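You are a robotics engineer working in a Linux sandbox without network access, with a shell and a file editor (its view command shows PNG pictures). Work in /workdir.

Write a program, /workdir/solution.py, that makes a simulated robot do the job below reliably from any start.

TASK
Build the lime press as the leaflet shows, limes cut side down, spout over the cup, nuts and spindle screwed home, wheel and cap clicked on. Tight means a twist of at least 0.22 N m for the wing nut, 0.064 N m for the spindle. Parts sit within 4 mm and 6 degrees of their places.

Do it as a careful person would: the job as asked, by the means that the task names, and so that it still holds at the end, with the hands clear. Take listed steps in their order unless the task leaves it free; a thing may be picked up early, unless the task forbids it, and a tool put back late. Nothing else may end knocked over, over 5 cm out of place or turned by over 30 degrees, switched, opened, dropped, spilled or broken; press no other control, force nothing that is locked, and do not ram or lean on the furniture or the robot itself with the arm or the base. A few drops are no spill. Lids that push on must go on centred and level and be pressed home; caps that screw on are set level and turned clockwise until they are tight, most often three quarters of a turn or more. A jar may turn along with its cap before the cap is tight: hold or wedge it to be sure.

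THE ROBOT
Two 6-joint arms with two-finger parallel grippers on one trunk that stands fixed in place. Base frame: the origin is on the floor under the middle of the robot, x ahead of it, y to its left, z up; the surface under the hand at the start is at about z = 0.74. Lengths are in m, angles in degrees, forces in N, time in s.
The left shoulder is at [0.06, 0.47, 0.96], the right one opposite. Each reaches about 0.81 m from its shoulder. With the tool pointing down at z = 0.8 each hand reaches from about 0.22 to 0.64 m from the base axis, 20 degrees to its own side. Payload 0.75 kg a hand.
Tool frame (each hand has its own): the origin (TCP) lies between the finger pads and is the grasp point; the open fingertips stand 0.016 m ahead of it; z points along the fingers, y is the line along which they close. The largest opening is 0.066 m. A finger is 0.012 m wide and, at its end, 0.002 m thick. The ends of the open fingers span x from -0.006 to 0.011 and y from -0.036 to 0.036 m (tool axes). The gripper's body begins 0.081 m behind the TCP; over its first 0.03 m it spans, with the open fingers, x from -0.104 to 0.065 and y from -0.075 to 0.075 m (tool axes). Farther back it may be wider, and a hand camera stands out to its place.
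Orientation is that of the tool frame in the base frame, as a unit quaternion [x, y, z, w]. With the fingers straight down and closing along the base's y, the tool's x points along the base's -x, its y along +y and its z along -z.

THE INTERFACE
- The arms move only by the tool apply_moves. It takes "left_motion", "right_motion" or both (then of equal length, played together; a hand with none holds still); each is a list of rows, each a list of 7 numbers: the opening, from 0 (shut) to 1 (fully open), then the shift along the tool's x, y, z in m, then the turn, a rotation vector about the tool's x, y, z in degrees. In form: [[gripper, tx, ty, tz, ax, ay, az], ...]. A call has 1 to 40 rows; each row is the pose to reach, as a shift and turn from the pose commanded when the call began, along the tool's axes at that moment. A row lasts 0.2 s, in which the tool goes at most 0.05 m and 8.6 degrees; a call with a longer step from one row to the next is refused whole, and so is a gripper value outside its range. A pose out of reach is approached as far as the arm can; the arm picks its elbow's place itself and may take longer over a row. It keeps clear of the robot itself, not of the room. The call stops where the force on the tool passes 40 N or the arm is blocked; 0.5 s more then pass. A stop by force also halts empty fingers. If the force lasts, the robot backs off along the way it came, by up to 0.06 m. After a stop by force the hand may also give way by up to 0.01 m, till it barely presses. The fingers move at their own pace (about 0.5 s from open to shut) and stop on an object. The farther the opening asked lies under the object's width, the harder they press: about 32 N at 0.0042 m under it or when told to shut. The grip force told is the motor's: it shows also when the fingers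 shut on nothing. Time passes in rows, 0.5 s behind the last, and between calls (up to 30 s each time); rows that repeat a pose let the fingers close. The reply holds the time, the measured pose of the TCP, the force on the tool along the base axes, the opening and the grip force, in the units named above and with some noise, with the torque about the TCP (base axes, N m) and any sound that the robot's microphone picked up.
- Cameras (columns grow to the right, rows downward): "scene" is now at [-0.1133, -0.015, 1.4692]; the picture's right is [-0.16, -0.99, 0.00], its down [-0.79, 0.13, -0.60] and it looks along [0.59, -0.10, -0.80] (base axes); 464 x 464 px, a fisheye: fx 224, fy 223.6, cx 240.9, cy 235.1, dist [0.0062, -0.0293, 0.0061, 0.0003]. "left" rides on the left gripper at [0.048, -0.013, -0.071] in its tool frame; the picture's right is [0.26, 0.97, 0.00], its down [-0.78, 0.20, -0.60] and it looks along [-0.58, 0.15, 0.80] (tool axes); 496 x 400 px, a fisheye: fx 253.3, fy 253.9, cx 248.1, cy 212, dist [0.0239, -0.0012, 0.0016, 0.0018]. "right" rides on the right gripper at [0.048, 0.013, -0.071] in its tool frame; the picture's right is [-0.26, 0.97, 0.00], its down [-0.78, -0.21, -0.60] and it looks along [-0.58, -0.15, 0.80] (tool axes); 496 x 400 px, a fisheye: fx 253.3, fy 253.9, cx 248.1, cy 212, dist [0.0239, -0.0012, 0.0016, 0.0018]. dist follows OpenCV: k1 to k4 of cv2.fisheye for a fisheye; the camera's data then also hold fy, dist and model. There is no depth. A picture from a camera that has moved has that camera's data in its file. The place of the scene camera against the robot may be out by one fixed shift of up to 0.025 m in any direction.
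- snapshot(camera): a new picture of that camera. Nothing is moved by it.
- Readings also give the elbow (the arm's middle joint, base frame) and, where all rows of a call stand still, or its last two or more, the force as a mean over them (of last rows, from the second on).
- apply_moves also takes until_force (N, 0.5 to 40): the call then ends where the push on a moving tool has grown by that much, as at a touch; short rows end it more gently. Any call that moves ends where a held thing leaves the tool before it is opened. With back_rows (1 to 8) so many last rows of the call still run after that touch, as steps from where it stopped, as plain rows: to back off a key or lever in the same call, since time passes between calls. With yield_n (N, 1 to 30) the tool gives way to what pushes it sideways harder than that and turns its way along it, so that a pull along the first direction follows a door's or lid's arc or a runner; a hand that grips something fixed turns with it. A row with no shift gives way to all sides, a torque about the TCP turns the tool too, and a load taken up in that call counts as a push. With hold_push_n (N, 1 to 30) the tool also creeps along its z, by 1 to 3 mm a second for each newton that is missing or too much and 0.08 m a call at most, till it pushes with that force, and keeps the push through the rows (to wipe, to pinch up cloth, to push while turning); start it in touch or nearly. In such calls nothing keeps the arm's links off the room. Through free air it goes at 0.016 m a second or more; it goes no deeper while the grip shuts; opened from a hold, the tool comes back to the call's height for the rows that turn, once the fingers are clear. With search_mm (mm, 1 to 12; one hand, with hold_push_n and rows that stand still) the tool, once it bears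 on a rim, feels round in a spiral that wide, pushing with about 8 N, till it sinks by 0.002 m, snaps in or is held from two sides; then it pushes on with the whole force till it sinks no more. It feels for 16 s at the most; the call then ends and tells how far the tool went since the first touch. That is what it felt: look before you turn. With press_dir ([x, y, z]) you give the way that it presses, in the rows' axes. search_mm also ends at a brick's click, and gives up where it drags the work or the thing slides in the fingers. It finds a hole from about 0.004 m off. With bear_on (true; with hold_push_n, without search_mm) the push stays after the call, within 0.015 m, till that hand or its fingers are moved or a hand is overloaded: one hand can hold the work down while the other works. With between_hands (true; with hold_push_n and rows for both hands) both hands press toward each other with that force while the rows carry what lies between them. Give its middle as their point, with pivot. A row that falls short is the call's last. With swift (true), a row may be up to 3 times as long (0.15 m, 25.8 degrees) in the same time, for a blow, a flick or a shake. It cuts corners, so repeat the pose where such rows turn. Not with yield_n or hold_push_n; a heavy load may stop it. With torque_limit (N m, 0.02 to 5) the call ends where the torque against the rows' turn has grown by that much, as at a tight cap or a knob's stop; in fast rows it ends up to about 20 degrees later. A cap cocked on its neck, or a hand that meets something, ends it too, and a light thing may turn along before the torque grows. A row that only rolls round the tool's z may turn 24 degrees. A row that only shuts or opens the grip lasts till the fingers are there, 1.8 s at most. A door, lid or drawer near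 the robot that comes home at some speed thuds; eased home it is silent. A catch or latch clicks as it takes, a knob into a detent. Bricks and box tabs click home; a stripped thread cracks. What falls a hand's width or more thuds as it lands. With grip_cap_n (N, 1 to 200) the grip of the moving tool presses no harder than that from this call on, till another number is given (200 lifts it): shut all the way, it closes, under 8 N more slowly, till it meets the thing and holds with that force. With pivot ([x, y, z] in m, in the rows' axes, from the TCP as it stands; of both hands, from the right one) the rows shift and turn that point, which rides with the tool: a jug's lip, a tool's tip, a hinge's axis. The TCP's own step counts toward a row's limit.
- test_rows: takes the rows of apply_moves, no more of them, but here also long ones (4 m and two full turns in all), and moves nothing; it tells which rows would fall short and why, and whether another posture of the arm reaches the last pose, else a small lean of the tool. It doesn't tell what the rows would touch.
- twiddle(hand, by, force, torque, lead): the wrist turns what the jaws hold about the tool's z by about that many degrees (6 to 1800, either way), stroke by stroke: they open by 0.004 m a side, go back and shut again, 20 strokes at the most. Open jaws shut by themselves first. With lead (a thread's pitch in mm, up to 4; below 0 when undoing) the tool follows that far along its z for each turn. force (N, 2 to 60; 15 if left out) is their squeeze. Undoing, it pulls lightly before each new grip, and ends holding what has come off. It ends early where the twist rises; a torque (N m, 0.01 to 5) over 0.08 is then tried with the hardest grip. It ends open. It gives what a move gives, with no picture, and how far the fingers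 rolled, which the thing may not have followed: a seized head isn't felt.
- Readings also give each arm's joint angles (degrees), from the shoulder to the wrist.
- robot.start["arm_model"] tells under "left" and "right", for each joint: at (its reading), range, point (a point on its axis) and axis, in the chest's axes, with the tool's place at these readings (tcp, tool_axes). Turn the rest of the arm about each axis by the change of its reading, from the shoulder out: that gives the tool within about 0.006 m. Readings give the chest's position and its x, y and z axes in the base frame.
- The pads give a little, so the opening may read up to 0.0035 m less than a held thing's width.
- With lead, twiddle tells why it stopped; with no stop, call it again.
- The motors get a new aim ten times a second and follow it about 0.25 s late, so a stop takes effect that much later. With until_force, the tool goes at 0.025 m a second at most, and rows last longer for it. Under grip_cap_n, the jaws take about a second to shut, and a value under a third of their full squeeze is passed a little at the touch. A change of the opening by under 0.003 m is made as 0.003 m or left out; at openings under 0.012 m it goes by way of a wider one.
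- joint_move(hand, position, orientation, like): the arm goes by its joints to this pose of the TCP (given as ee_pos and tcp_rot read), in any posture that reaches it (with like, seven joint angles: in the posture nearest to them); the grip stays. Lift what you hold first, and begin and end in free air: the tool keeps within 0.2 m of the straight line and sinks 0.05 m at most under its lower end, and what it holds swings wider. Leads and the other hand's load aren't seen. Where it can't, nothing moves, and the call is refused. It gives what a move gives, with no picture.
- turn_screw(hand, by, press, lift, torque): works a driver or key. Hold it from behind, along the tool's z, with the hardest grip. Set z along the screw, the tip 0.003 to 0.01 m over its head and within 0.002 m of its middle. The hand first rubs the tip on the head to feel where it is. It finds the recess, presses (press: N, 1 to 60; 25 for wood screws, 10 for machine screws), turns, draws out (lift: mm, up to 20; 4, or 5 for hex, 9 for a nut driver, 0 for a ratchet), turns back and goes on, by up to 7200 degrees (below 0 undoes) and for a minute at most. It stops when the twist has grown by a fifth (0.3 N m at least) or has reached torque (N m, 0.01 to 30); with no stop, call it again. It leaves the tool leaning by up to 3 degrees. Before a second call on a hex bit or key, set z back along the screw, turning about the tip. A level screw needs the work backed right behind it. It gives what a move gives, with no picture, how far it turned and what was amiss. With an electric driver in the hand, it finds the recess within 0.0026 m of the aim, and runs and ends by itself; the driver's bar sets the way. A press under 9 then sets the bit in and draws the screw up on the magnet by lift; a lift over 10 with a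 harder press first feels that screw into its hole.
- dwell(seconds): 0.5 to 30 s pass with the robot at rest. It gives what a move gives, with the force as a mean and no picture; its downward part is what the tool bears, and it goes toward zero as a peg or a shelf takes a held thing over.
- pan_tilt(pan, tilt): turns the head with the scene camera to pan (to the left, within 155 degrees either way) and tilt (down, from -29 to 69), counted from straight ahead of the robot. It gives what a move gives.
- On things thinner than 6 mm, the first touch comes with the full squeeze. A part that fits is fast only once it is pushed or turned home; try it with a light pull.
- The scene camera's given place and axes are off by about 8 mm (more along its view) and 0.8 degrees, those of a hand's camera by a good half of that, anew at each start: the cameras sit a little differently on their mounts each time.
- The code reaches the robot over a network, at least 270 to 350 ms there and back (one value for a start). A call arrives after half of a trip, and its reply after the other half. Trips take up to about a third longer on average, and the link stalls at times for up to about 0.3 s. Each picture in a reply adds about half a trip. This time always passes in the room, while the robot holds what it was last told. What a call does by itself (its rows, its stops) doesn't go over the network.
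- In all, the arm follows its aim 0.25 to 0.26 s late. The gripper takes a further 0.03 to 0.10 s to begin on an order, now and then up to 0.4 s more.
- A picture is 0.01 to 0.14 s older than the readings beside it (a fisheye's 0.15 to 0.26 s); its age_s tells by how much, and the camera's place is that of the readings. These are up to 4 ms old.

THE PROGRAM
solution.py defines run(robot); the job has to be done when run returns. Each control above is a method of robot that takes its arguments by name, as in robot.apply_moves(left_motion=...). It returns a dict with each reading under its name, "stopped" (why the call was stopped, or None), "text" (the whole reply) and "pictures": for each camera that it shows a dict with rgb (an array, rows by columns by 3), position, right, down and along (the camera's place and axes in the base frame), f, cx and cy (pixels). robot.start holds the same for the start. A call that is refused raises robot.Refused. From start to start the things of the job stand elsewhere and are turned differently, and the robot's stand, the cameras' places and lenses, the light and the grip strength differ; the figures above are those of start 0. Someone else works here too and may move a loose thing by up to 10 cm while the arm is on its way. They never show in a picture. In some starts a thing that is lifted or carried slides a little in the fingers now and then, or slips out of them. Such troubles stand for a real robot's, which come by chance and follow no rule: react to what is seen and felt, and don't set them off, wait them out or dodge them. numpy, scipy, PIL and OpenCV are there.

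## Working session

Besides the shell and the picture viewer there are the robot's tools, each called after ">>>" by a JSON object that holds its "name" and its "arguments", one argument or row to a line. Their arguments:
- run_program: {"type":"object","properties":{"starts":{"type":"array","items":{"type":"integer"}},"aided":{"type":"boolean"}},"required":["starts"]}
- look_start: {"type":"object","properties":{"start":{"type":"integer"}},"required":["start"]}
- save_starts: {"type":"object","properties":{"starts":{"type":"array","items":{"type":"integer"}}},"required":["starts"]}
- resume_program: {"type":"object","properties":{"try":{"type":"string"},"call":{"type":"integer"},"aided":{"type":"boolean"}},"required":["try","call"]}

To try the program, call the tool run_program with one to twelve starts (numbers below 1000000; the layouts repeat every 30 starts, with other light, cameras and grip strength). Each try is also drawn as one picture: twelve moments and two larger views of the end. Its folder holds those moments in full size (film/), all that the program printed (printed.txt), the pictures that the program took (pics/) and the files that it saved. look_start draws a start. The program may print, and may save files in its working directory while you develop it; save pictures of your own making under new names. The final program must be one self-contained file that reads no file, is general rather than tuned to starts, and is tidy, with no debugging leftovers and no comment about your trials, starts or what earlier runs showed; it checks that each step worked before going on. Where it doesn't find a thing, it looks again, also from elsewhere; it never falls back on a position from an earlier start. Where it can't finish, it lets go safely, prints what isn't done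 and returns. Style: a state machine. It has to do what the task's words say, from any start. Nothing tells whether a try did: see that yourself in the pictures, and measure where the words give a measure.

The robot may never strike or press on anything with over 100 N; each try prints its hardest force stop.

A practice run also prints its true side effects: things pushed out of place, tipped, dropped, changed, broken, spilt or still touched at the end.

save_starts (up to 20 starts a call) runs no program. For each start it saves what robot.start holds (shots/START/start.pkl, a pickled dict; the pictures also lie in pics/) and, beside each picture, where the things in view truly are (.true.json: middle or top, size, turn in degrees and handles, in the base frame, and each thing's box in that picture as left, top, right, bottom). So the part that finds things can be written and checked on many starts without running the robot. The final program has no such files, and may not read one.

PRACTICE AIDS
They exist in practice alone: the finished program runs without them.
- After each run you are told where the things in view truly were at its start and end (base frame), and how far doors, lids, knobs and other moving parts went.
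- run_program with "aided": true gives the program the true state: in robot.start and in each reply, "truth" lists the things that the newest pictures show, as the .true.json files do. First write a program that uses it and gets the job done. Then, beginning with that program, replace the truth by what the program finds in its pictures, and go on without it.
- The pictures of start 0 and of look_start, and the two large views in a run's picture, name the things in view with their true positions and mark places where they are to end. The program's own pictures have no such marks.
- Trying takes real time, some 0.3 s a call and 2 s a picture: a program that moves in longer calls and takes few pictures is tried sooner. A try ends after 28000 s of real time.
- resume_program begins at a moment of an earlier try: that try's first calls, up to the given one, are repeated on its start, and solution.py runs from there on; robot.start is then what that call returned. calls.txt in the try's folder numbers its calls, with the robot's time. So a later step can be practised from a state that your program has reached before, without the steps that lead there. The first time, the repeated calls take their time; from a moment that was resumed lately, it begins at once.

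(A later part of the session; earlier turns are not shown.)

View /workdir/tmp/a.png

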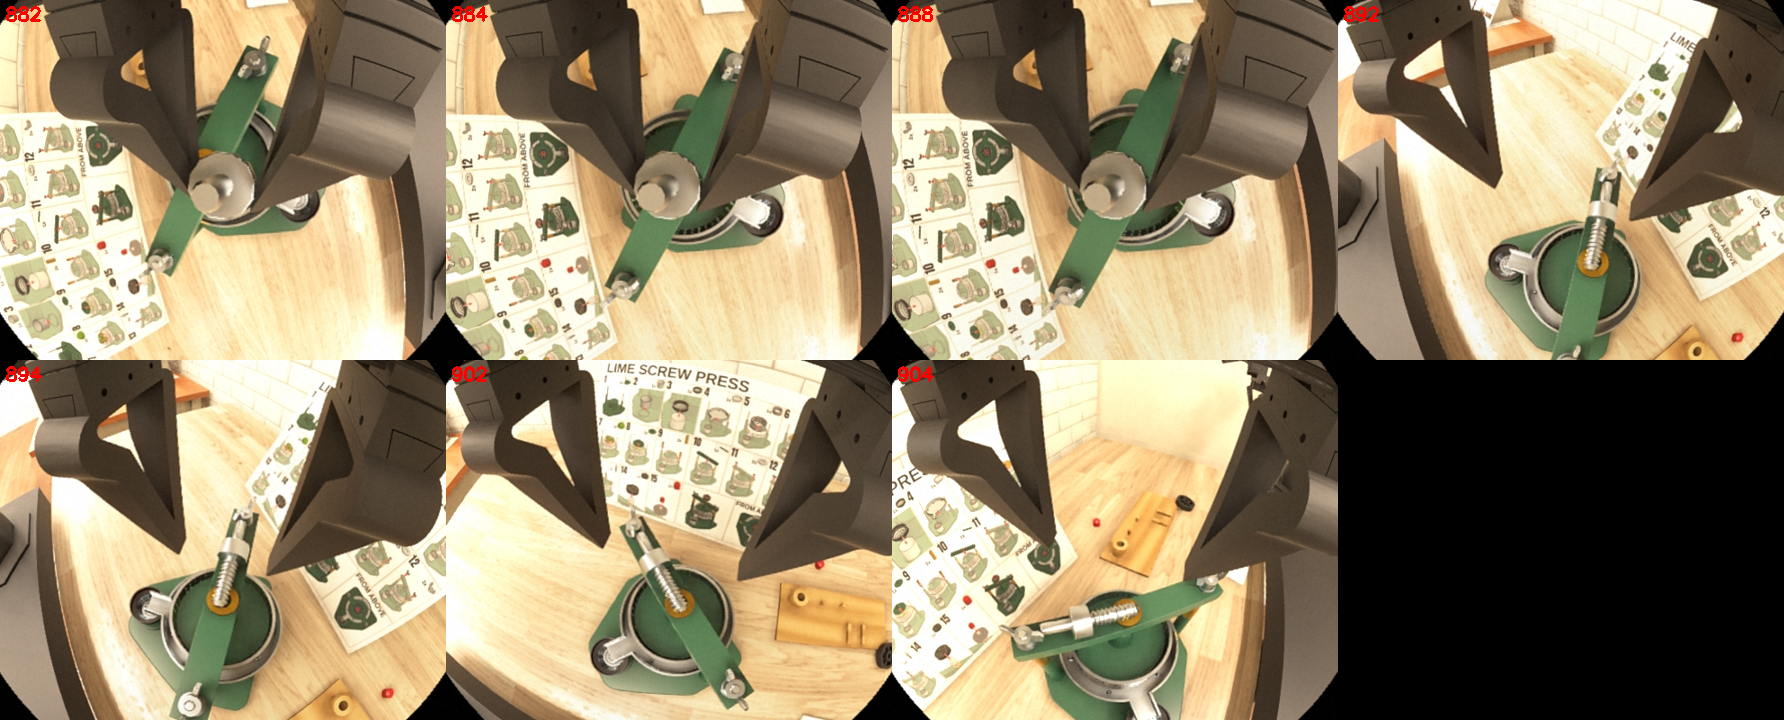

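```bash
cd /workdir && for r in runs/04[1-4]_start*; do echo "== $r"; awk '/STATE insert left spindle/{f=1} f&&/TOUCH|HELD|STATE|open/{print} /STATE screw|STATE recover/{f=0}' $r/trace.txt | grep -v "^$" | awk '{ $2=""; print }' | grep -E "STATE|TOUCH|open" | cut -c1-130 | awk '/STATE regrip/{print; getline; print; exit} /STATE screw/{print; exit} {print}'; done 2>/dev/null | head -230
```

```text
== runs/041_start0
== runs/041_start1
== runs/041_start2
== runs/041_start3
== runs/041_start4
== runs/042_start31
982  STATE insert left spindle seat w28 lean30
991  l 5 TOUCH [439.1 195.5 973. ] err [-1.6 0. -0.7] [ 0.4 0. -0. ] F [0.6 0.1 1.1] op26.7
993  l 3 TOUCH [440.3 196.8 970.4] err [ 1. -0. -1.8] [ 0. 0. -0.] F [ 5.6 -2.8 0. ] op26.7
994  l 2 TOUCH [440.3 196.8 967.9] err [0.1 0.2 0.2] [ 0.1 -0. -0. ] F [ 1.4 -0.9 1.9] op26.7
995  l 2 TOUCH [440.3 196.8 965.4] err [-0. 0.1 0.1] [ 0. 0. -0.2] F [ 0.8 -0.6 1.9] op26.7
996  l 2 TOUCH [440.3 196.8 962.9] err [-0.3 0.3 1.1] [-0.1 0.1 0.3] F [0.3 1.2 3.3] op27.1
997  l 2 TOUCH [440.3 196.8 960.4] err [ 0.9 0.3 -1. ] [0.1 0.5 0. ] F [ 4.9 -0.5 9.3] op27.1
997  STATE regrip left spindle seat w28 lean30
998  l open 42.0 -> 41.9 sq0 moved [-1.3 -0.1 1.2]
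== runs/042_start32
1036  STATE insert left spindle seat w28 lean30
1043  l 5 TOUCH [415.3 199.6 974.7] err [ 0.4 0.4 -0.6] [0.1 0. 0.1] F [ 0.1 -1.2 1.3] op26.7
1045  l 2 TOUCH [415.6 199.5 972.9] err [ 1. -0.1 -1.9] [0. 0.1 0.1] F [-0.8 0.2 5.5] op26.7
1046  l 2 TOUCH [415.6 199.5 970.4] err [ 0.1 0. -0.3] [0.1 0.1 0.3] F [-0.8 0.8 3.3] op26.7
1047  l 2 TOUCH [415.6 199.5 967.9] err [-0.2 -0.3 0.2] [-0.1 0.1 0.3] F [-0.3 -0.7 3.6] op26.7
1048  l 2 TOUCH [415.6 199.5 965.4] err [ 0.4 -0.3 -0.7] [-0.1 0. 0.2] F [ 0.1 -1. 2.7] op26.7
1049  l 2 TOUCH [415.6 199.5 962.9] err [-0.1 -0.2 -0.2] [0. 0.1 0.2] F [-0.6 -0.6 1. ] op26.7
1050  l 2 TOUCH [415.6 199.5 960.4] err [ 0.4 -0.3 -0.6] [0. 0. 0.4] F [-0.2 -1.7 3.4] op26.7
1051  l 2 TOUCH [415.6 199.5 957.9] err [ 1.7 -0.1 -2.7] [-0.1 0.2 0.4] F [ 1.5 -3.9 9.5] op26.7
1051  STATE regrip left spindle seat w28 lean30
1052  l open 42.0 -> 41.8 sq0 moved [-0.1 0. -0.2]
== runs/042_start34
888  STATE insert left spindle seat w28 lean40
895  l 5 TOUCH [392.9 200.3 972.4] err [-0.4 -0.1 0.2] [-0. 0.1 -0.1] F [ 1.5 -0.9 1.1] op26.8
897  l 3 TOUCH [393.1 200.3 969.5] err [-0.7 -0.1 0.7] [-0.3 0.1 -0.1] F [-2.6 1.5 -0.3] op26.8
898  l 2 TOUCH [393.1 200.3 967. ] err [ 0. -0.2 0. ] [-0.3 0.2 0.1] F [ 1.4 -0.4 2.6] op26.8
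899  l 2 TOUCH [393.1 200.3 964.5] err [ 0.1 -0.5 -0. ] [-0.3 0.2 -0. ] F [ 0.5 -0.2 2. ] op26.8
900  l 2 TOUCH [393.1 200.3 962. ] err [ 0.2 -0.3 -0.1] [-0.3 0.2 -0.1] F [ 1.4 -0.6 2.3] op26.8
901  l 2 TOUCH [393.1 200.3 959.5] err [0.4 0.1 0.5] [-0.3 0.2 0.1] F [ 2. -0.7 4. ] op26.8
902  l 2 TOUCH [393.1 200.3 957. ] err [ 1.8 -0.1 -1.4] [-0.2 0.4 0. ] F [2.6 0. 8.3] op26.8
903  l 2 TOUCH [393.1 200.3 954.5] err [ 3.3 -0.1 -3.3] [-0.1 0.5 -0. ] F [-0.2 1.8 9.4] op26.8
903  STATE regrip left spindle seat w28 lean40
904  l open 42.0 -> 41.8 sq0 moved [-2.5 -0.9 2. ]
== runs/042_start35
== runs/042_start36
1019  STATE insert left spindle seat w28 lean40
1027  l 5 TOUCH [430.7 172.6 971.6] err [ 0.4 -0.6 0.1] [-0. 0.1 0.1] F [ 0.1 -2.4 2.6] op27.0
1029  l 2 TOUCH [430.4 173.2 969.3] err [ 1. 0. -0.2] [ 0. -0.1 0.1] F [ 1.6 -2.4 -0.7] op27.0
1030  l 3 TOUCH [430.4 173.2 966.8] err [0.3 0.4 0.3] [-0. -0.1 0.2] F [-0.4 -0.8 2.3] op27.0
1031  l 3 TOUCH [430.4 173.2 964.3] err [-0.1 0.1 0.9] [-0. -0.1 0.1] F [ 1.6 -2.6 2.9] op27.0
1032  l 3 TOUCH [430.4 173.2 961.8] err [0.1 0.1 0.7] [ 0. -0.1 0.2] F [-0.2 -1.2 1.7] op27.0
1033  l 3 TOUCH [430.4 173.2 959.3] err [ 0.8 0.2 -0.1] [-0. -0. 0.2] F [ 1.1 -1.5 2.6] op27.0
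1034  l 3 TOUCH [430.4 173.2 956.8] err [ 1. 0.6 -1.4] [-0.2 0.1 0.2] F [ 2.8 -5. 6. ] op27.0
1035  l 3 TOUCH [430.4 173.2 954.3] err [ 2.4 0.7 -3.2] [-0.4 0.5 0.4] F [ 2.9 -5.9 10. ] op27.0
1035  STATE regrip left spindle seat w28 lean40
1036  l open 42.0 -> 42.0 sq0 moved [-2.1 -0.8 3.1]
== runs/042_start37
900  STATE insert left spindle seat w28 lean40
910  l 4 TOUCH [434.2 190.7 975.5] err [-0.2 0.6 -0.9] [-0.1 0.1 -0.3] F [ 1.9 -0.8 2.7] op26.9
912  l 2 TOUCH [434.2 191.4 973.8] err [-0.4 -0.1 -0.1] [0. 0.1 0. ] F [-0.1 -1.2 2.1] op26.9
913  l 2 TOUCH [434.2 191.4 971.3] err [-1.2 -0. -1.1] [ 0. -0. -0.1] F [ 1.6 -0.4 3.3] op26.9
914  l 2 TOUCH [434.2 191.4 968.8] err [-0.9 0.3 -0.1] [-0.1 0.1 -0.2] F [ 0.9 -1.1 2.8] op26.9
915  l 2 TOUCH [434.2 191.4 966.3] err [-1.2 0.4 -0.9] [-0. 0. -0.2] F [ 0.5 -1.1 2.5] op26.9
916  l 2 TOUCH [434.2 191.4 963.8] err [-1.6 0.1 -0. ] [ 0. -0.2 -0.2] F [ 3.4 -2.5 3.1] op26.9
917  l 2 TOUCH [434.2 191.4 961.3] err [-3.3 0.2 -1.7] [ 0. -0.4 -0.2] F [0.3 0.4 7.3] op26.9
918  l 2 TOUCH [434.2 191.4 958.8] err [-5.1 0.4 -3.3] [ 0. -0.7 -0.2] F [-4.8 2.5 12.4] op26.9
918  STATE regrip left spindle seat w28 lean40
919  l open 42.0 -> 41.9 sq0 moved [ 4.2 -0.5 3.4]
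== runs/042_start39
== runs/042_start40
== runs/042_start41
1055  STATE insert left spindle seat w28 lean50
1062  l 4 TOUCH [433.3 189.6 975.1] err [-0.1 -0.8 0. ] [-0.1 0.2 0. ] F [ 2.9 -0.6 1.9] op26.8
1064  l 3 TOUCH [433.9 189.2 972.5] err [-0.3 -0.6 0.2] [-0.1 0.1 0.1] F [-7.5 2.7 -0.6] op26.8
1065  l 2 TOUCH [433.9 189.2 970. ] err [-1.3 -0.3 -0.6] [ 0.2 0.2 -0.4] F [2.3 0.4 1.4] op26.8
1066  l 2 TOUCH [433.9 189.2 967.5] err [-0. -0.1 -1.6] [ 0.2 0.2 -0.3] F [2.1 1.1 1.7] op26.8
1067  l 2 TOUCH [433.9 189.2 965. ] err [-1. -0.1 -0.7] [ 0.2 0.2 -0.1] F [2. 0.1 1.6] op26.8
1068  l 2 TOUCH [433.9 189.2 962.5] err [-0.3 -0.1 -1.2] [ 0.2 0.2 -0.1] F [1.7 1.1 2.3] op26.8
1069  l 2 TOUCH [433.9 189.2 960. ] err [-0.6 -0.2 -0.9] [ 0.1 0.2 -0.1] F [1.5 0.3 1.4] op26.8
1070  l 2 TOUCH [433.9 189.2 957.5] err [-0.2 0.5 0.5] [-0.4 0.3 0.5] F [-0.9 1.6 4.3] op26.8
1071  l 2 TOUCH [433.9 189.2 955. ] err [ 1.8 0.5 -1. ] [-0.3 0.4 0.4] F [0.9 2.3 6.4] op26.8
1072  l 2 TOUCH [433.9 189.2 952.5] err [ 3.8 0.4 -2.4] [-0.2 0.3 0.4] F [0.6 2.7 8.6] op26.8
1073  l 2 TOUCH [433.9 189.2 950. ] err [ 5.8 0.4 -3.9] [-0.2 0.5 0.4] F [-0.1 3.5 10.7] op26.8
1073  STATE regrip left spindle seat w28 lean50
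1074  l open 42.0 -> 41.8 sq0 moved [-5. -1.1 2.8]
== runs/043_start42
1125  STATE insert left spindle seat w28 lean40
1132  l 4 TOUCH [319.8 132.1 972.9] err [-0.4 1.1 1.1] [ 0.1 0.1 -0.1] F [ 1.1 -0.7 1.8] op26.9
1134  l 4 TOUCH [320.9 131.8 969.3] err [-0.2 0.4 -0. ] [-0.1 0. 0.2] F [-0.7 -1.1 3. ] op26.9
1135  l 2 TOUCH [320.9 131.8 966.8] err [-0.1 0.4 -0.1] [-0. 0.1 0.2] F [-0.8 1.2 0.5] op26.9
1136  l 2 TOUCH [320.9 131.8 964.3] err [ 0. 0.4 -0.5] [ 0. 0. -0.] F [-0.2 -0.8 0.7] op26.9
1137  l 2 TOUCH [320.9 131.8 961.8] err [-0.2 -0.4 0.7] [0.1 0.1 0. ] F [-1.5 1.1 1. ] op26.9
1138  l 2 TOUCH [320.9 131.8 959.3] err [ 0.3 -0.5 -0.5] [ 0.1 0. -0.2] F [-1.5 -2.4 5.4] op26.9
1139  l 2 TOUCH [320.9 131.8 956.8] err [ 1.8 -0.5 -2.4] [-0.1 0.2 0. ] F [-0.5 -4.7 11. ] op26.9
1139  STATE regrip left spindle seat w28 lean40
1140  l open 42.0 -> 41.9 sq0 moved [-0.1 -0.1 -0.1]
== runs/043_start43
== runs/043_start44
== runs/043_start45
907  STATE insert left spindle seat w28 lean40
918  l 5 TOUCH [381.4 153.9 974.7] err [-0.3 0. 0.1] [ 0.1 -0.2 0.3] F [0.8 0.6 3.4] op27.0
920  l 2 TOUCH [381.6 153.7 972.3] err [-0.5 -0.3 0. ] [0.1 0.1 0.5] F [-0.6 -1. 2.8] op27.0
921  l 3 TOUCH [381.6 153.7 969.8] err [ 0.3 -0.7 -0.3] [0.2 0.1 0.4] F [ 0.7 -1. 3.1] op27.0
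922  l 3 TOUCH [381.6 153.7 967.3] err [-0.2 0.3 0.6] [-0.1 -0.3 -0.2] F [0.2 0.5 2.9] op27.0
923  l 3 TOUCH [381.6 153.7 964.8] err [0.3 0.1 0.5] [-0.1 -0.1 -0.2] F [-2.2 1.7 7.3] op27.0
924  l 3 TOUCH [381.6 153.7 962.3] err [-1.3 0.1 -1.2] [-0.1 -0.3 -0.2] F [-4.4 4. 11.4] op27.0
924  STATE regrip left spindle seat w28 lean40
925  l open 42.0 -> 41.8 sq0 moved [ 2.4 -1.6 2.5]
== runs/043_start48
== runs/043_start49
921  STATE insert left spindle seat w28 lean40
929  l 4 TOUCH [413.1 158.8 968.3] err [-0.6 -0.3 -0.9] [-0.1 -0.1 0.1] F [ 0.9 -2.4 2.4] op26.8
931  l 2 TOUCH [412.3 158.1 966.2] err [-0.6 -0.6 -0.8] [-0.1 0.1 -0.1] F [ 1.6 -2.9 2.6] op26.8
932  l 3 TOUCH [412.3 158.1 963.7] err [-0.5 -0.5 -0.8] [-0.1 -0. -0.1] F [ 1. -1.9 2.3] op26.8
933  l 3 TOUCH [412.3 158.1 961.2] err [-0.1 -0.9 -1.2] [-0.1 0. -0.1] F [ 1.7 -1.6 2.8] op26.8
934  l 3 TOUCH [412.3 158.1 958.7] err [-0.8 -0.4 -0.8] [ 0. -0. -0.1] F [-0.4 -1.6 1.8] op26.8
935  l 3 TOUCH [412.3 158.1 956.2] err [ 1.2 0.2 -0.8] [ 0. 0.1 -0.1] F [ 2.3 -4.6 6.3] op26.8
936  l 3 TOUCH [412.3 158.1 953.7] err [ 2.5 0.2 -2.8] [-0.2 0.4 0. ] F [ 2.7 -5.2 11.6] op26.8
936  STATE regrip left spindle seat w28 lean40
937  l open 42.0 -> 41.9 sq0 moved [-3.7 -0.6 3.8]
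== runs/043_start51
861  STATE insert left spindle seat w28 lean46
868  l 4 TOUCH [371.3 156.6 971.4] err [ 2.1 -0.2 -2.2] [-0.1 0.3 0.1] F [-3.1 1.8 7.4] op27.0
870  l 1 TOUCH [371. 156.7 971.9] err [ 1.4 -0.5 -1.5] [-0. 0.3 0. ] F [ 1. -2.5 3.2] op27.0
871  l 2 TOUCH [371. 156.7 969.4] err [-0.3 -0.6 0. ] [-0.1 0.3 0.2] F [-1.5 0.1 1.6] op27.0
872  l 2 TOUCH [371. 156.7 966.9] err [-0.2 -0.5 -0.4] [-0. 0.2 0.2] F [-0.9 -0.3 2.3] op27.0
873  l 2 TOUCH [371. 156.7 964.4] err [-0.4 -0.4 -0.4] [-0. 0.2 0.3] F [-0.7 0.9 2.2] op27.0
874  l 2 TOUCH [371. 156.7 961.9] err [-0.3 -0.5 -0.7] [-0. 0.2 0.3] F [-1.2 0.6 2.4] op27.0
875  l 2 TOUCH [371. 156.7 959.4] err [ 0.6 -0.8 -0.4] [0.2 0.2 0.2] F [-2. 0.7 5.8] op27.0
876  l 2 TOUCH [371. 156.7 956.9] err [ 2.3 -0.7 -2.1] [0.1 0.4 0.3] F [-1.7 0.9 9.1] op27.0
876  STATE regrip left spindle seat w28 lean46
877  l open 42.0 -> 41.8 sq0 moved [-2.1 0.3 1.7]
== runs/043_start52
1092  STATE insert left spindle seat w28 lean30
1099  l 5 TOUCH [425.7 190.8 976.8] err [-0.3 -0.6 -0.8] [ 0.2 -0.1 0. ] F [ 0.8 -0.8 1.4] op27.0
1101  l 2 TOUCH [426.6 190.6 974.8] err [ 0.1 -0.3 -0.5] [-0.1 0. 0. ] F [-2.3 0.5 3.3] op27.0
1102  l 2 TOUCH [426.6 190.6 972.3] err [ 0.1 -0.2 -0.1] [-0.1 0.1 -0. ] F [ 0.5 -0.5 3.2] op27.0
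1103  l 2 TOUCH [426.6 190.6 969.8] err [ 0.6 -0.3 -0.6] [-0.1 0.1 -0. ] F [-0.6 -0.7 0.9] op27.0
1104  l 2 TOUCH [426.6 190.6 967.3] err [ 0.9 -0.2 -1. ] [-0.1 0.1 0. ] F [ 0.7 -1.4 2.8] op27.0
1105  l 2 TOUCH [426.6 190.6 964.8] err [ 0.8 -0.1 -1.1] [-0.1 0.1 0.1] F [ 0.6 -0.4 2.2] op27.0
1106  l 2 TOUCH [426.6 190.6 962.3] err [ 0.8 -0.2 -1.4] [-0. 0.1 0. ] F [ 0. -0.4 2.9] op27.0
1107  l 2 TOUCH [426.6 190.6 959.8] err [ 1. 1.1 -0.3] [-0.4 0.2 0.8] F [0.2 1.7 7.1] op27.0
1108  l 2 TOUCH [426.6 190.6 957.3] err [ 2.2 1.1 -2.5] [-0.3 0.2 0.8] F [-1.3 2.1 10.3] op27.0
1108  STATE regrip left spindle seat w28 lean30
1109  l open 42.0 -> 41.8 sq0 moved [-2.8 -2. 2.5]
== runs/043_start53
== runs/043_start54
== runs/043_start56
979  STATE insert left spindle seat w28 lean40
989  l 4 TOUCH [442.7 187.7 976.4] err [ 0.3 -0.4 1. ] [ 0. -0.3 -0. ] F [ 2.1 -0.6 3.1] op27.0
991  l 3 TOUCH [442.8 187.1 972.9] err [0.3 0.3 1.5] [-0.1 0. -0.1] F [ 0.5 -0.7 1.9] op27.0
992  l 3 TOUCH [442.8 187.1 970.4] err [0.6 0.3 0.8] [-0.1 0.1 -0.1] F [ 1.3 -0.4 2.2] op27.0
993  l 3 TOUCH [442.8 187.1 967.9] err [0.7 0.4 0.7] [-0.1 -0. -0. ] F [2. 0.1 2.9] op27.0
994  l 3 TOUCH [442.8 187.1 965.4] err [0. 0.8 1.1] [-0.1 -0.1 -0. ] F [ 1.7 -0.7 2.5] op27.0
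995  l 3 TOUCH [442.8 187.1 962.9] err [-1.6 0.7 -0.7] [-0.2 -0.2 -0. ] F [ 1.5 -1.1 5.4] op27.0
996  l 3 TOUCH [442.8 187.1 960.4] err [-3.4 0.8 -2.2] [-0.2 -0.5 -0.1] F [-4.2 2.8 11.9] op27.0
996  STATE regrip left spindle seat w28 lean40
997  l open 42.0 -> 41.8 sq0 moved [ 0. 0. -0.2]
== runs/044_start57
== runs/044_start60
906  STATE insert left spindle seat w28 lean40
913  l 4 TOUCH [459.7 196.3 974.9] err [ 0.4 -0.3 0.5] [ 0. 0.3 -0.1] F [ 0.3 -0.8 2.7] op26.9
915  l 3 TOUCH [459.6 196.1 971.8] err [-0.2 -0. 0.2] [ 0. -0.1 -0. ] F [ 1.6 -0.1 2.8] op26.9
916  l 2 TOUCH [459.6 196.1 969.3] err [0.4 0. 0.5] [ 0. -0. 0.] F [2.4 0.2 2.5] op26.9
917  l 2 TOUCH [459.6 196.1 966.8] err [-0.2 -0.5 0.9] [ 0.1 -0. -0. ] F [ 1.4 -0.4 2.7] op26.9
918  l 2 TOUCH [459.6 196.1 964.3] err [-0.6 0.4 0.5] [ 0. -0.1 -0.1] F [ 1.1 -0.2 3.6] op26.9
919  l 2 TOUCH [459.6 196.1 961.8] err [-2.3 0.3 -1.2] [ 0. -0.3 -0.1] F [-1.8 2. 8.5] op26.9
920  l 2 TOUCH [459.6 196.1 959.3] err [-3.9 0.4 -2.9] [ 0.1 -0.5 -0. ] F [-3.5 2.3 11.2] op26.9
920  STATE regrip left spindle seat w28 lean40
921  l open 42.0 -> 41.8 sq0 moved [2.1 0.2 2.4]
== runs/044_start63
== runs/044_start68
895  STATE insert left spindle seat w28 lean30
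902  l 4 TOUCH [433. 182.1 974.2] err [ 0.8 0.6 -0.1] [-0.2 -0.1 -0.2] F [-0.2 0.2 1.5] op27.0
904  l 2 TOUCH [433.9 182.5 972.1] err [ 0.7 -0.6 -1.2] [0.1 0.2 0.3] F [ 1. -3.4 4. ] op27.0
905  l 2 TOUCH [433.9 182.5 969.6] err [ 0.3 -1. -0.8] [0. 0.1 0.2] F [-5.1 5.1 2.1] op27.0
906  l 2 TOUCH [433.9 182.5 967.1] err [ 0.6 -0.8 -1.3] [-0. 0.1 0.3] F [-1.2 0.4 4.4] op27.0
907  l 2 TOUCH [433.9 182.5 964.6] err [ 0.7 -1. -1.9] [-0. 0.1 0.2] F [-1.1 -0.3 3.2] op27.0
908  l 2 TOUCH [433.9 182.5 962.1] err [-0.8 -0.7 1.1] [0.4 0.1 0.3] F [-5.4 5.2 -2.5] op27.0
909  l 2 TOUCH [433.9 182.5 959.6] err [-0.1 -0.3 -0.3] [0.4 0. 0.3] F [ 2.5 -3.6 5. ] op27.0
910  l 2 TOUCH [433.9 182.5 957.1] err [ 1. -0.2 -2.4] [0.2 0.3 0.3] F [ 3.8 -5.3 12. ] op27.0
910  STATE regrip left spindle seat w28 lean30
911  l open 42.0 -> 42.0 sq0 moved [-0.1 -0.1 -0.1]
== runs/044_start76
912  STATE insert left spindle seat w28 lean46
919  l 5 TOUCH [462. 194.9 972.7] err [0.1 0.1 0. ] [-0.3 0.2 -0.2] F [ 0.9 -0.2 1.9] op27.0
921  l 2 TOUCH [461.8 194.9 970.3] err [-0.4 0.4 -0.3] [-0. 0. 0.1] F [-2.3 0.5 0.1] op27.0
922  l 2 TOUCH [461.8 194.9 967.8] err [-0.4 -0. -0.5] [-0. -0. 0.1] F [1.6 0.3 1.9] op27.0
923  l 2 TOUCH [461.8 194.9 965.3] err [-1.1 -0.2 0. ] [ 0. 0. -0.] F [1.4 0.2 1.4] op27.0
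924  l 2 TOUCH [461.8 194.9 962.8] err [-0.4 -0.5 -0.4] [ 0.1 0. -0.1] F [1.1 0.4 1.5] op27.0
925  l 2 TOUCH [461.8 194.9 960.3] err [-1.2 0.1 0.2] [ 0. 0. -0.1] F [ 0.9 -0.3 2.1] op27.0
926  l 2 TOUCH [461.8 194.9 957.8] err [ 0.1 -0. 0. ] [0. 0. 0.] F [1.8 0.1 4.4] op27.0
927  l 2 TOUCH [461.8 194.9 955.3] err [ 1.8 -0. -1.7] [ 0.1 0.3 -0. ] F [ 6.2 -1.2 7.2] op27.0
928  l 2 TOUCH [461.8 194.9 952.8] err [ 3.6 0. -3.3] [ 0.3 0.5 -0.1] F [ 5.6 -0.3 9.1] op27.0
928  STATE regrip left spindle seat w28 lean46
929  l open 42.0 -> 41.8 sq0 moved [-3.2 0.2 1.7]
== runs/044_start77
== runs/044_start78
898  STATE insert left spindle seat w28 lean46
905  l 5 TOUCH [411.3 184.5 972.4] err [ 0.2 -0.1 0.7] [ 0.2 -0.1 0. ] F [ 1.6 -0.9 2.2] op26.9
907  l 3 TOUCH [411.5 185.1 969.5] err [-0.4 -0. 1. ] [ 0.1 -0.1 0.1] F [ 2. -3.4 2.4] op26.9
908  l 2 TOUCH [411.5 185.1 967. ] err [-0.2 -0.1 0.3] [ 0.1 -0.1 0.1] F [ 0.9 -1.5 2.7] op26.9
909  l 2 TOUCH [411.5 185.1 964.5] err [ 0.2 0.1 -0. ] [ 0.2 -0.1 0.1] F [ 0.1 -2.1 1.9] op26.9
910  l 2 TOUCH [411.5 185.1 962. ] err [-0.3 0.1 0.7] [ 0.1 -0. -0.1] F [ 2.3 -2.9 1.6] op26.9
911  l 2 TOUCH [411.5 185.1 959.5] err [-0.6 0.3 0. ] [ 0.1 -0.2 0. ] F [ 2.2 -1. 2.4] op27.0
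912  l 2 TOUCH [411.5 185.1 957. ] err [ 1.2 0.4 -1.7] [-0. -0. 0.1] F [ 1.4 -4.1 7. ] op26.9
913  l 2 TOUCH [411.5 185.1 954.5] err [ 2.8 0.4 -3.5] [-0.1 0.1 0.1] F [-0.7 -1.7 8.7] op26.9
914  l 2 TOUCH [411.5 185.1 952. ] err [ 4.4 0.3 -5.3] [-0.3 0.3 0.2] F [ 0.6 -3.1 12. ] op26.9
914  STATE regrip left spindle seat w28 lean46
915  l open 42.0 -> 41.9 sq0 moved [-3.5 -0.1 3.8]
== runs/044_start79
880  STATE insert left spindle seat w28 lean40
887  l 4 TOUCH [410.2 157.3 973.1] err [ 1.2 0.5 -2.4] [-0.4 0.5 0.1] F [ 2.5 -5.1 9.4] op26.8
888  STATE regrip left spindle seat w28 lean40
889  l open 42.0 -> 41.8 sq0 moved [-1.4 -0.2 2.3]
== runs/044_start80
939  STATE insert left spindle seat w28 lean30
948  l 4 TOUCH [435.4 182.3 972.1] err [-0.1 -0.1 0.4] [-0.2 -0.1 0.1] F [ 0.7 -0.9 0.9] op26.8
950  l 3 TOUCH [435.4 182.5 969.3] err [-0. 0.2 0. ] [-0.1 -0.1 -0. ] F [ 7.4 -9.2 0.4] op26.8
951  l 3 TOUCH [435.4 182.5 966.8] err [-0.4 0. 1.4] [-0.2 -0.1 0.1] F [ 2.7 -2.9 1. ] op26.8
952  l 3 TOUCH [435.4 182.5 964.3] err [ 0.1 -0.5 1.3] [-0.1 -0.1 0.1] F [-3.8 4. -0.3] op26.8
953  l 3 TOUCH [435.4 182.5 961.8] err [ 0.9 -0.3 0.1] [-0. -0. 0.2] F [-2.8 3.1 -0.3] op26.8
954  l 3 TOUCH [435.4 182.5 959.3] err [ 0.7 -0.2 -1.4] [-0.1 -0.1 0.2] F [ 1.1 -3. 4. ] op26.8
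955  l 3 TOUCH [435.4 182.5 956.8] err [ 1.9 -0.2 -3.4] [-0.2 0.1 0.3] F [ 2.5 -5. 9.2] op26.8
955  STATE regrip left spindle seat w28 lean30
956  l open 42.0 -> 41.8 sq0 moved [-0.1 0.1 -0.2]
== runs/044_start85
869  STATE insert left spindle seat w28 lean40
877  l 5 TOUCH [322. 116.7 973.3] err [1.1 0.1 0.3] [0. 0.2 0.1] F [-0.8 0.5 1.6] op26.9
879  l 2 TOUCH [322.7 117.4 971.3] err [ 0.6 0.3 -0.7] [-0.1 -0.1 0. ] F [ 0.9 -1.7 2.2] op26.9
880  l 2 TOUCH [322.7 117.4 968.8] err [ 0.5 0.2 -0.1] [-0.1 -0. 0.1] F [-0.1 -1.3 3. ] op26.9
881  l 2 TOUCH [322.7 117.4 966.3] err [0.6 0.2 0.6] [-0.1 -0. 0.1] F [ 0.5 -2.1 2.5] op26.9
882  l 2 TOUCH [322.7 117.4 963.8] err [ 0.9 -0. 0.2] [-0.2 -0. -0. ] F [ 0.3 -2. 2.7] op26.9
883  l 2 TOUCH [322.7 117.4 961.3] err [ 1.1 -0. -0.3] [-0.2 -0.1 -0. ] F [ 0. -2.3 2.5] op26.9
```

```bash
cd /workdir && python3 tr.py 044.77 128 200 | grep -E "fit|STATE|PRINT|CHECK" | cut -c1-170; sed -n '/^def aim_spout/,/^def overlaps/p' src/50_find.py; python3 fitview.py 044.77 135,137,140,142 pan 0.3
```

```text
129 344s/636 STATE check left strainer seat w55 lean0
133 349s/641 fit base [131, 133] 0.52 [-0. 0. -0.1] [ 0. -0. -0.1] 0.3s
133 349s/641 fit strainer [131, 133] 0.40 [-1.2 0.1 0.2] [ 0.2 0.2 -0. ] 0.1s
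133 349s/641 CHECK strainer [ 1.2 0.1 -0.2] [-0.2 0.2 -0. ] True
133 349s/641 STATE choose
137 359s/647 fit pan [135, 137] 0.32 [ 0.4 0.2 -0.1] [0.4 0. 1. ] 0.2s
137 359s/648 fit pan [135, 137] 0.28 [-0.1 0. 0. ] [-0.1 0. -0.2] 0.1s
137 359s/660 STATE pick left pan seat w3 lean10
139 372s/666 fit pan [139] 0.18 [-2.1 1.7 0.8] [ 0. -0. -0.] 0.1s
141 376s/668 fit pan [139, 141] 0.24 [-0.7 -0.7 0.2] [-0. -0. 0.] 0.1s
146 385s/673 STATE insert left pan seat w3 lean10
148 392s/680 fit HELD pan [148] 0.21 [ 3.8 -0.8 1.2] [ 0.6 -1.6 -1.9] 0.1s
148 392s/680 fit base [148] 0.23 [-0.1 0.1 -0.4] [-0. 0. 0.1] 0.2s
150 396s/684 fit HELD pan [150] 0.22 [ 3.6 -0.6 1.3] [ 0.7 -1.9 -2. ] 0.1s
150 396s/685 fit base [148, 150] 0.24 [-0. 0.1 -0.1] [-0. -0. 0.1] 0.3s
155 404s/691 fit HELD pan [155] 0.22 [ 3.6 -0.5 0.6] [ 0.2 -2.2 -1.9] 0.1s
158 409s/694 STATE check left pan seat w3 lean10
162 420s/702 fit pan [160, 162] 0.30 [ 1.5 -0.4 -0.1] [0.5 0.1 0.2] 0.2s
162 420s/703 fit pan [160, 162] 0.38 [-0. -0.2 0.2] [ 0.2 -0.1 0.3] 0.1s
162 420s/704 fit base [160, 162] 0.46 [ 0.7 -0.6 0. ] [-0. -0.1 -0. ] 0.3s
162 420s/704 fit pan [160, 162] 0.38 [ 0. -0.1 0.2] [0. 0. 0.] 0.2s
162 420s/704 CHECK pan [-0.2 0.1 -0.2] [ -0. -0.1 155.3] False
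162 420s/704 STATE choose
162 420s/704 STATE turn_pan left pan seat None
164 428s/709 fit pan [164] 0.39 [ 0.6 0.8 -0.7] [0.2 0.1 0. ] 0.1s
166 431s/712 fit pan [164, 166] 0.37 [-0. 0.1 -0.1] [ 0. -0. 0.] 0.1s
171 442s/719 PRINT turn_pan: the left hand was stopped: stopped in row 14 (left hand): the arm was blocked (hand on something outside); the commanded pose is now the meas
171 442s/719 STATE recover left pan seat w27 lean0
172 445s/727 PRINT recover: Grasp(tool=array([[-1. , 0. , 0. , 0.1],
172 445s/727 STATE recover left pan seat w27 lean0
173 450s/732 PRINT recover: Grasp(tool=array([[-1. , 0. , 0. , 0.1],
173 450s/732 STATE recover left pan seat w27 lean0
174 454s/739 PRINT recover: Grasp(tool=array([[-1. , 0. , 0. , 0.1],
174 454s/739 PRINT clock 454.3 calls 174 cpu 126 real 739 MB 327
def aim_spout(pan, views):
    """Turns a fitted pan about its axis to where the pictures show its spout."""
    spout, frames = Shape(*SPOUT), [pan.frame @ pose(axes=turn(Z, yaw * DEG)) for yaw in range(0, 360, 3)]
    probes = [Probe(spout, frame, views, (), 80) for frame in frames]
    scores = [probe.strength(np.arange(-1.5, 2)).max(1).sum() / (len(probe.slope) + 30) if probe.scans else 0
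              for probe in probes]
    pan.frame = frames[np.argmax(scores)]


def judge(thing, views, others, spread=None):
    """Fits a thing to the views that show it best and tells how well its edges and colour agree."""
    near = [other for other in others if other is not thing
            and (other.name == "base" or length(other.middle - thing.middle) < 0.2)]
    good = best_views(views, thing, near)
    if spread is None:
        spread = freedom(6, 8, 14, 14) if thing.kind.small else freedom(8, 2, 1, 4)
    thing.frame, score = fit_pose(thing.kind, thing.frame, good, spread, near)
    return score * min(1.0, (0.3 if thing.kind.small else 0.7) + 4 * colour_agreement(thing, good, near))


def explore(thing, views, others):
    """Tries a small thing in every way that it may lie at its place, keeps the best and gives its score."""
    near = [other for other in others if other is not thing and length(other.middle - thing.middle) < 0.15]
    good, kind, options = best_views(views, thing, near, 3), thing.kind, []
    for rest in kind.rests:
        sweep = kind.sweep if rest[2, 2] > 0.99 else 2 * np.pi
        for yaw in np.arange(0, sweep + DEG, 20 * DEG):
            frame = kind.resting(turn(Z, yaw) @ rest, thing.middle, support_under(thing, others))
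            probe = Probe(kind, frame, good, near, 70)
            if len(probe.slope) > 12:
                step, merit = probe.best_move(freedom(0.45 * kind.radius / MM, 5, 10, 11), 3000)
                options.append((merit, Thing(thing.name, probe.moved(step))))
    rivals = [thing] + [option for _, option in sorted(options, key=lambda pair: -pair[0])[:4]]
    scores = [judge(rival, views, [other for other in others if other is not thing]) for rival in rivals]
    thing.frame = rivals[np.argmax(scores)].frame
    return max(scores)


def sightings(name, count, views, known, chart_at, edge):
    """Fitted things of a kind beside the known ones, with their scores."""
    kind, found = KINDS[name], []
    for rest in kind.rests:
        levels = [kind.level] if rest[2, 2] > 0.99 else [8 * MM, 18 * MM]
        guesses, tried = [guess for level in levels for guess in chart_at(level).guesses(kind, rest)], []
        for _, frame in sorted(guesses, key=lambda guess: -guess[0]):
            thing = Thing(name, frame)
            if any(length(thing.middle - spot) < 9 * MM for spot in tried) or any(overlaps(thing, o) for o in known):
                continue
            support = support_under(thing, known)
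            if thing.middle[0] < edge - 5 * MM and support == TABLE and name not in FIXTURES:
                continue
            tried.append(thing.middle)
            thing.frame = shifted(frame, Z * (support - TABLE))
            thing.score = judge(thing, views, known)
            found.append(thing)
            if len(tried) >= count + (2 if kind.radius > 0.1 else 5):
                break
    found.sort(key=lambda thing: -thing.score)
    if len(kind.rests) > 1:
        for thing in found[:count + 5]:
            sure = [other for other in found if other.score > SURE]
            if len(assign([name] * count, sure, known)) < count and not any(overlaps(thing, other) for other in sure):
                thing.score = explore(thing, views, known)
    return found


def assign(names, seen, known):
    """Shares the spots where something is seen out among the names, so that the scores add up highest."""
    spots = []
    for thing in sorted(seen, key=lambda thing: -thing.score):
        rivals = [spot[thing.name] for spot in spots if thing.name in spot]
        if thing.score > DOUBTFUL and not any(overlaps(thing, other) for other in known + rivals):
            spot = next((spot for spot in spots if length(thing.middle[:2] - spot["middle"])
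                         < 0.6 * min(thing.kind.radius, spot["radius"])), None)
            if spot is None:
                spots.append(spot := {"middle": thing.middle[:2], "radius": thing.kind.radius})
            spot.setdefault(thing.name, thing)
    table = np.array([[spot[name].score if name in spot else 0 for spot in spots] for name in names])
    rows, columns = linear_sum_assignment(table.reshape(len(names), len(spots)), maximize=True)
    return [spots[column][names[row]] for row, column in zip(rows, columns) if table[row, column] > 0]


def find(names, views, known, edge):
    """The things, one for each of the names if it is seen, that the views show beside the known ones and behind
    the table's edge."""
    area, found = np.array([[edge - 0.03, WORK_AREA[0, 1]], WORK_AREA[1]]), []
    flat = SUPPORTS if any(KINDS[name].fallen for name in names) else FIXTURES[1:]
    for group in SEARCH_ORDER:
        there = known + found
        chart_at = lru_cache(3)(partial(Chart, views, area, [thing for thing in there if thing.name not in flat]))
        seen = [thing for name in group if name in names
                for thing in sightings(name, names.count(name), views, there, chart_at, edge)]
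        for thing in assign([name for name in names if name in group], seen, there):
            if thing.name == "pan":
                aim_spout(thing, best_views(views, thing, there))
                judge(thing, views, there)
            found.append(thing)
    return found


def support_under(thing, known):
    """The height of the table, or of the fixture or base, under a thing's middle."""
    levels, around = [0], turn(Z, np.arange(4) * np.pi / 2) @ (3.5 * MM * X)
    for other in known if thing.kind.small else []:
        spot = carry(inverse(other.frame), thing.middle) * [1, 1, 0]
        levels += [level for level in SUPPORTS.get(other.name, ())
                   if other.kind.hides(spot + Z, spot + around + (level - 5) * MM * Z).any()]
    return TABLE + max(levels) * MM


def table_edge(views):
    """The x of the table's front edge, where the bright wood begins."""
    chart = Chart(views, np.array([[0.1, -0.3], [0.4, 0.4]]), [], 0)
    tone = np.log(chart.green + 20.0)
    bright = np.median(tone[-30:], 0)
    rise = np.median((tone[8:] - tone[:-8]) * (tone[8:] > bright - 0.3), 1)
    return 0.1 + CELL * (np.convolve(rise, np.ones(5), "same").argmax() + 4)
```

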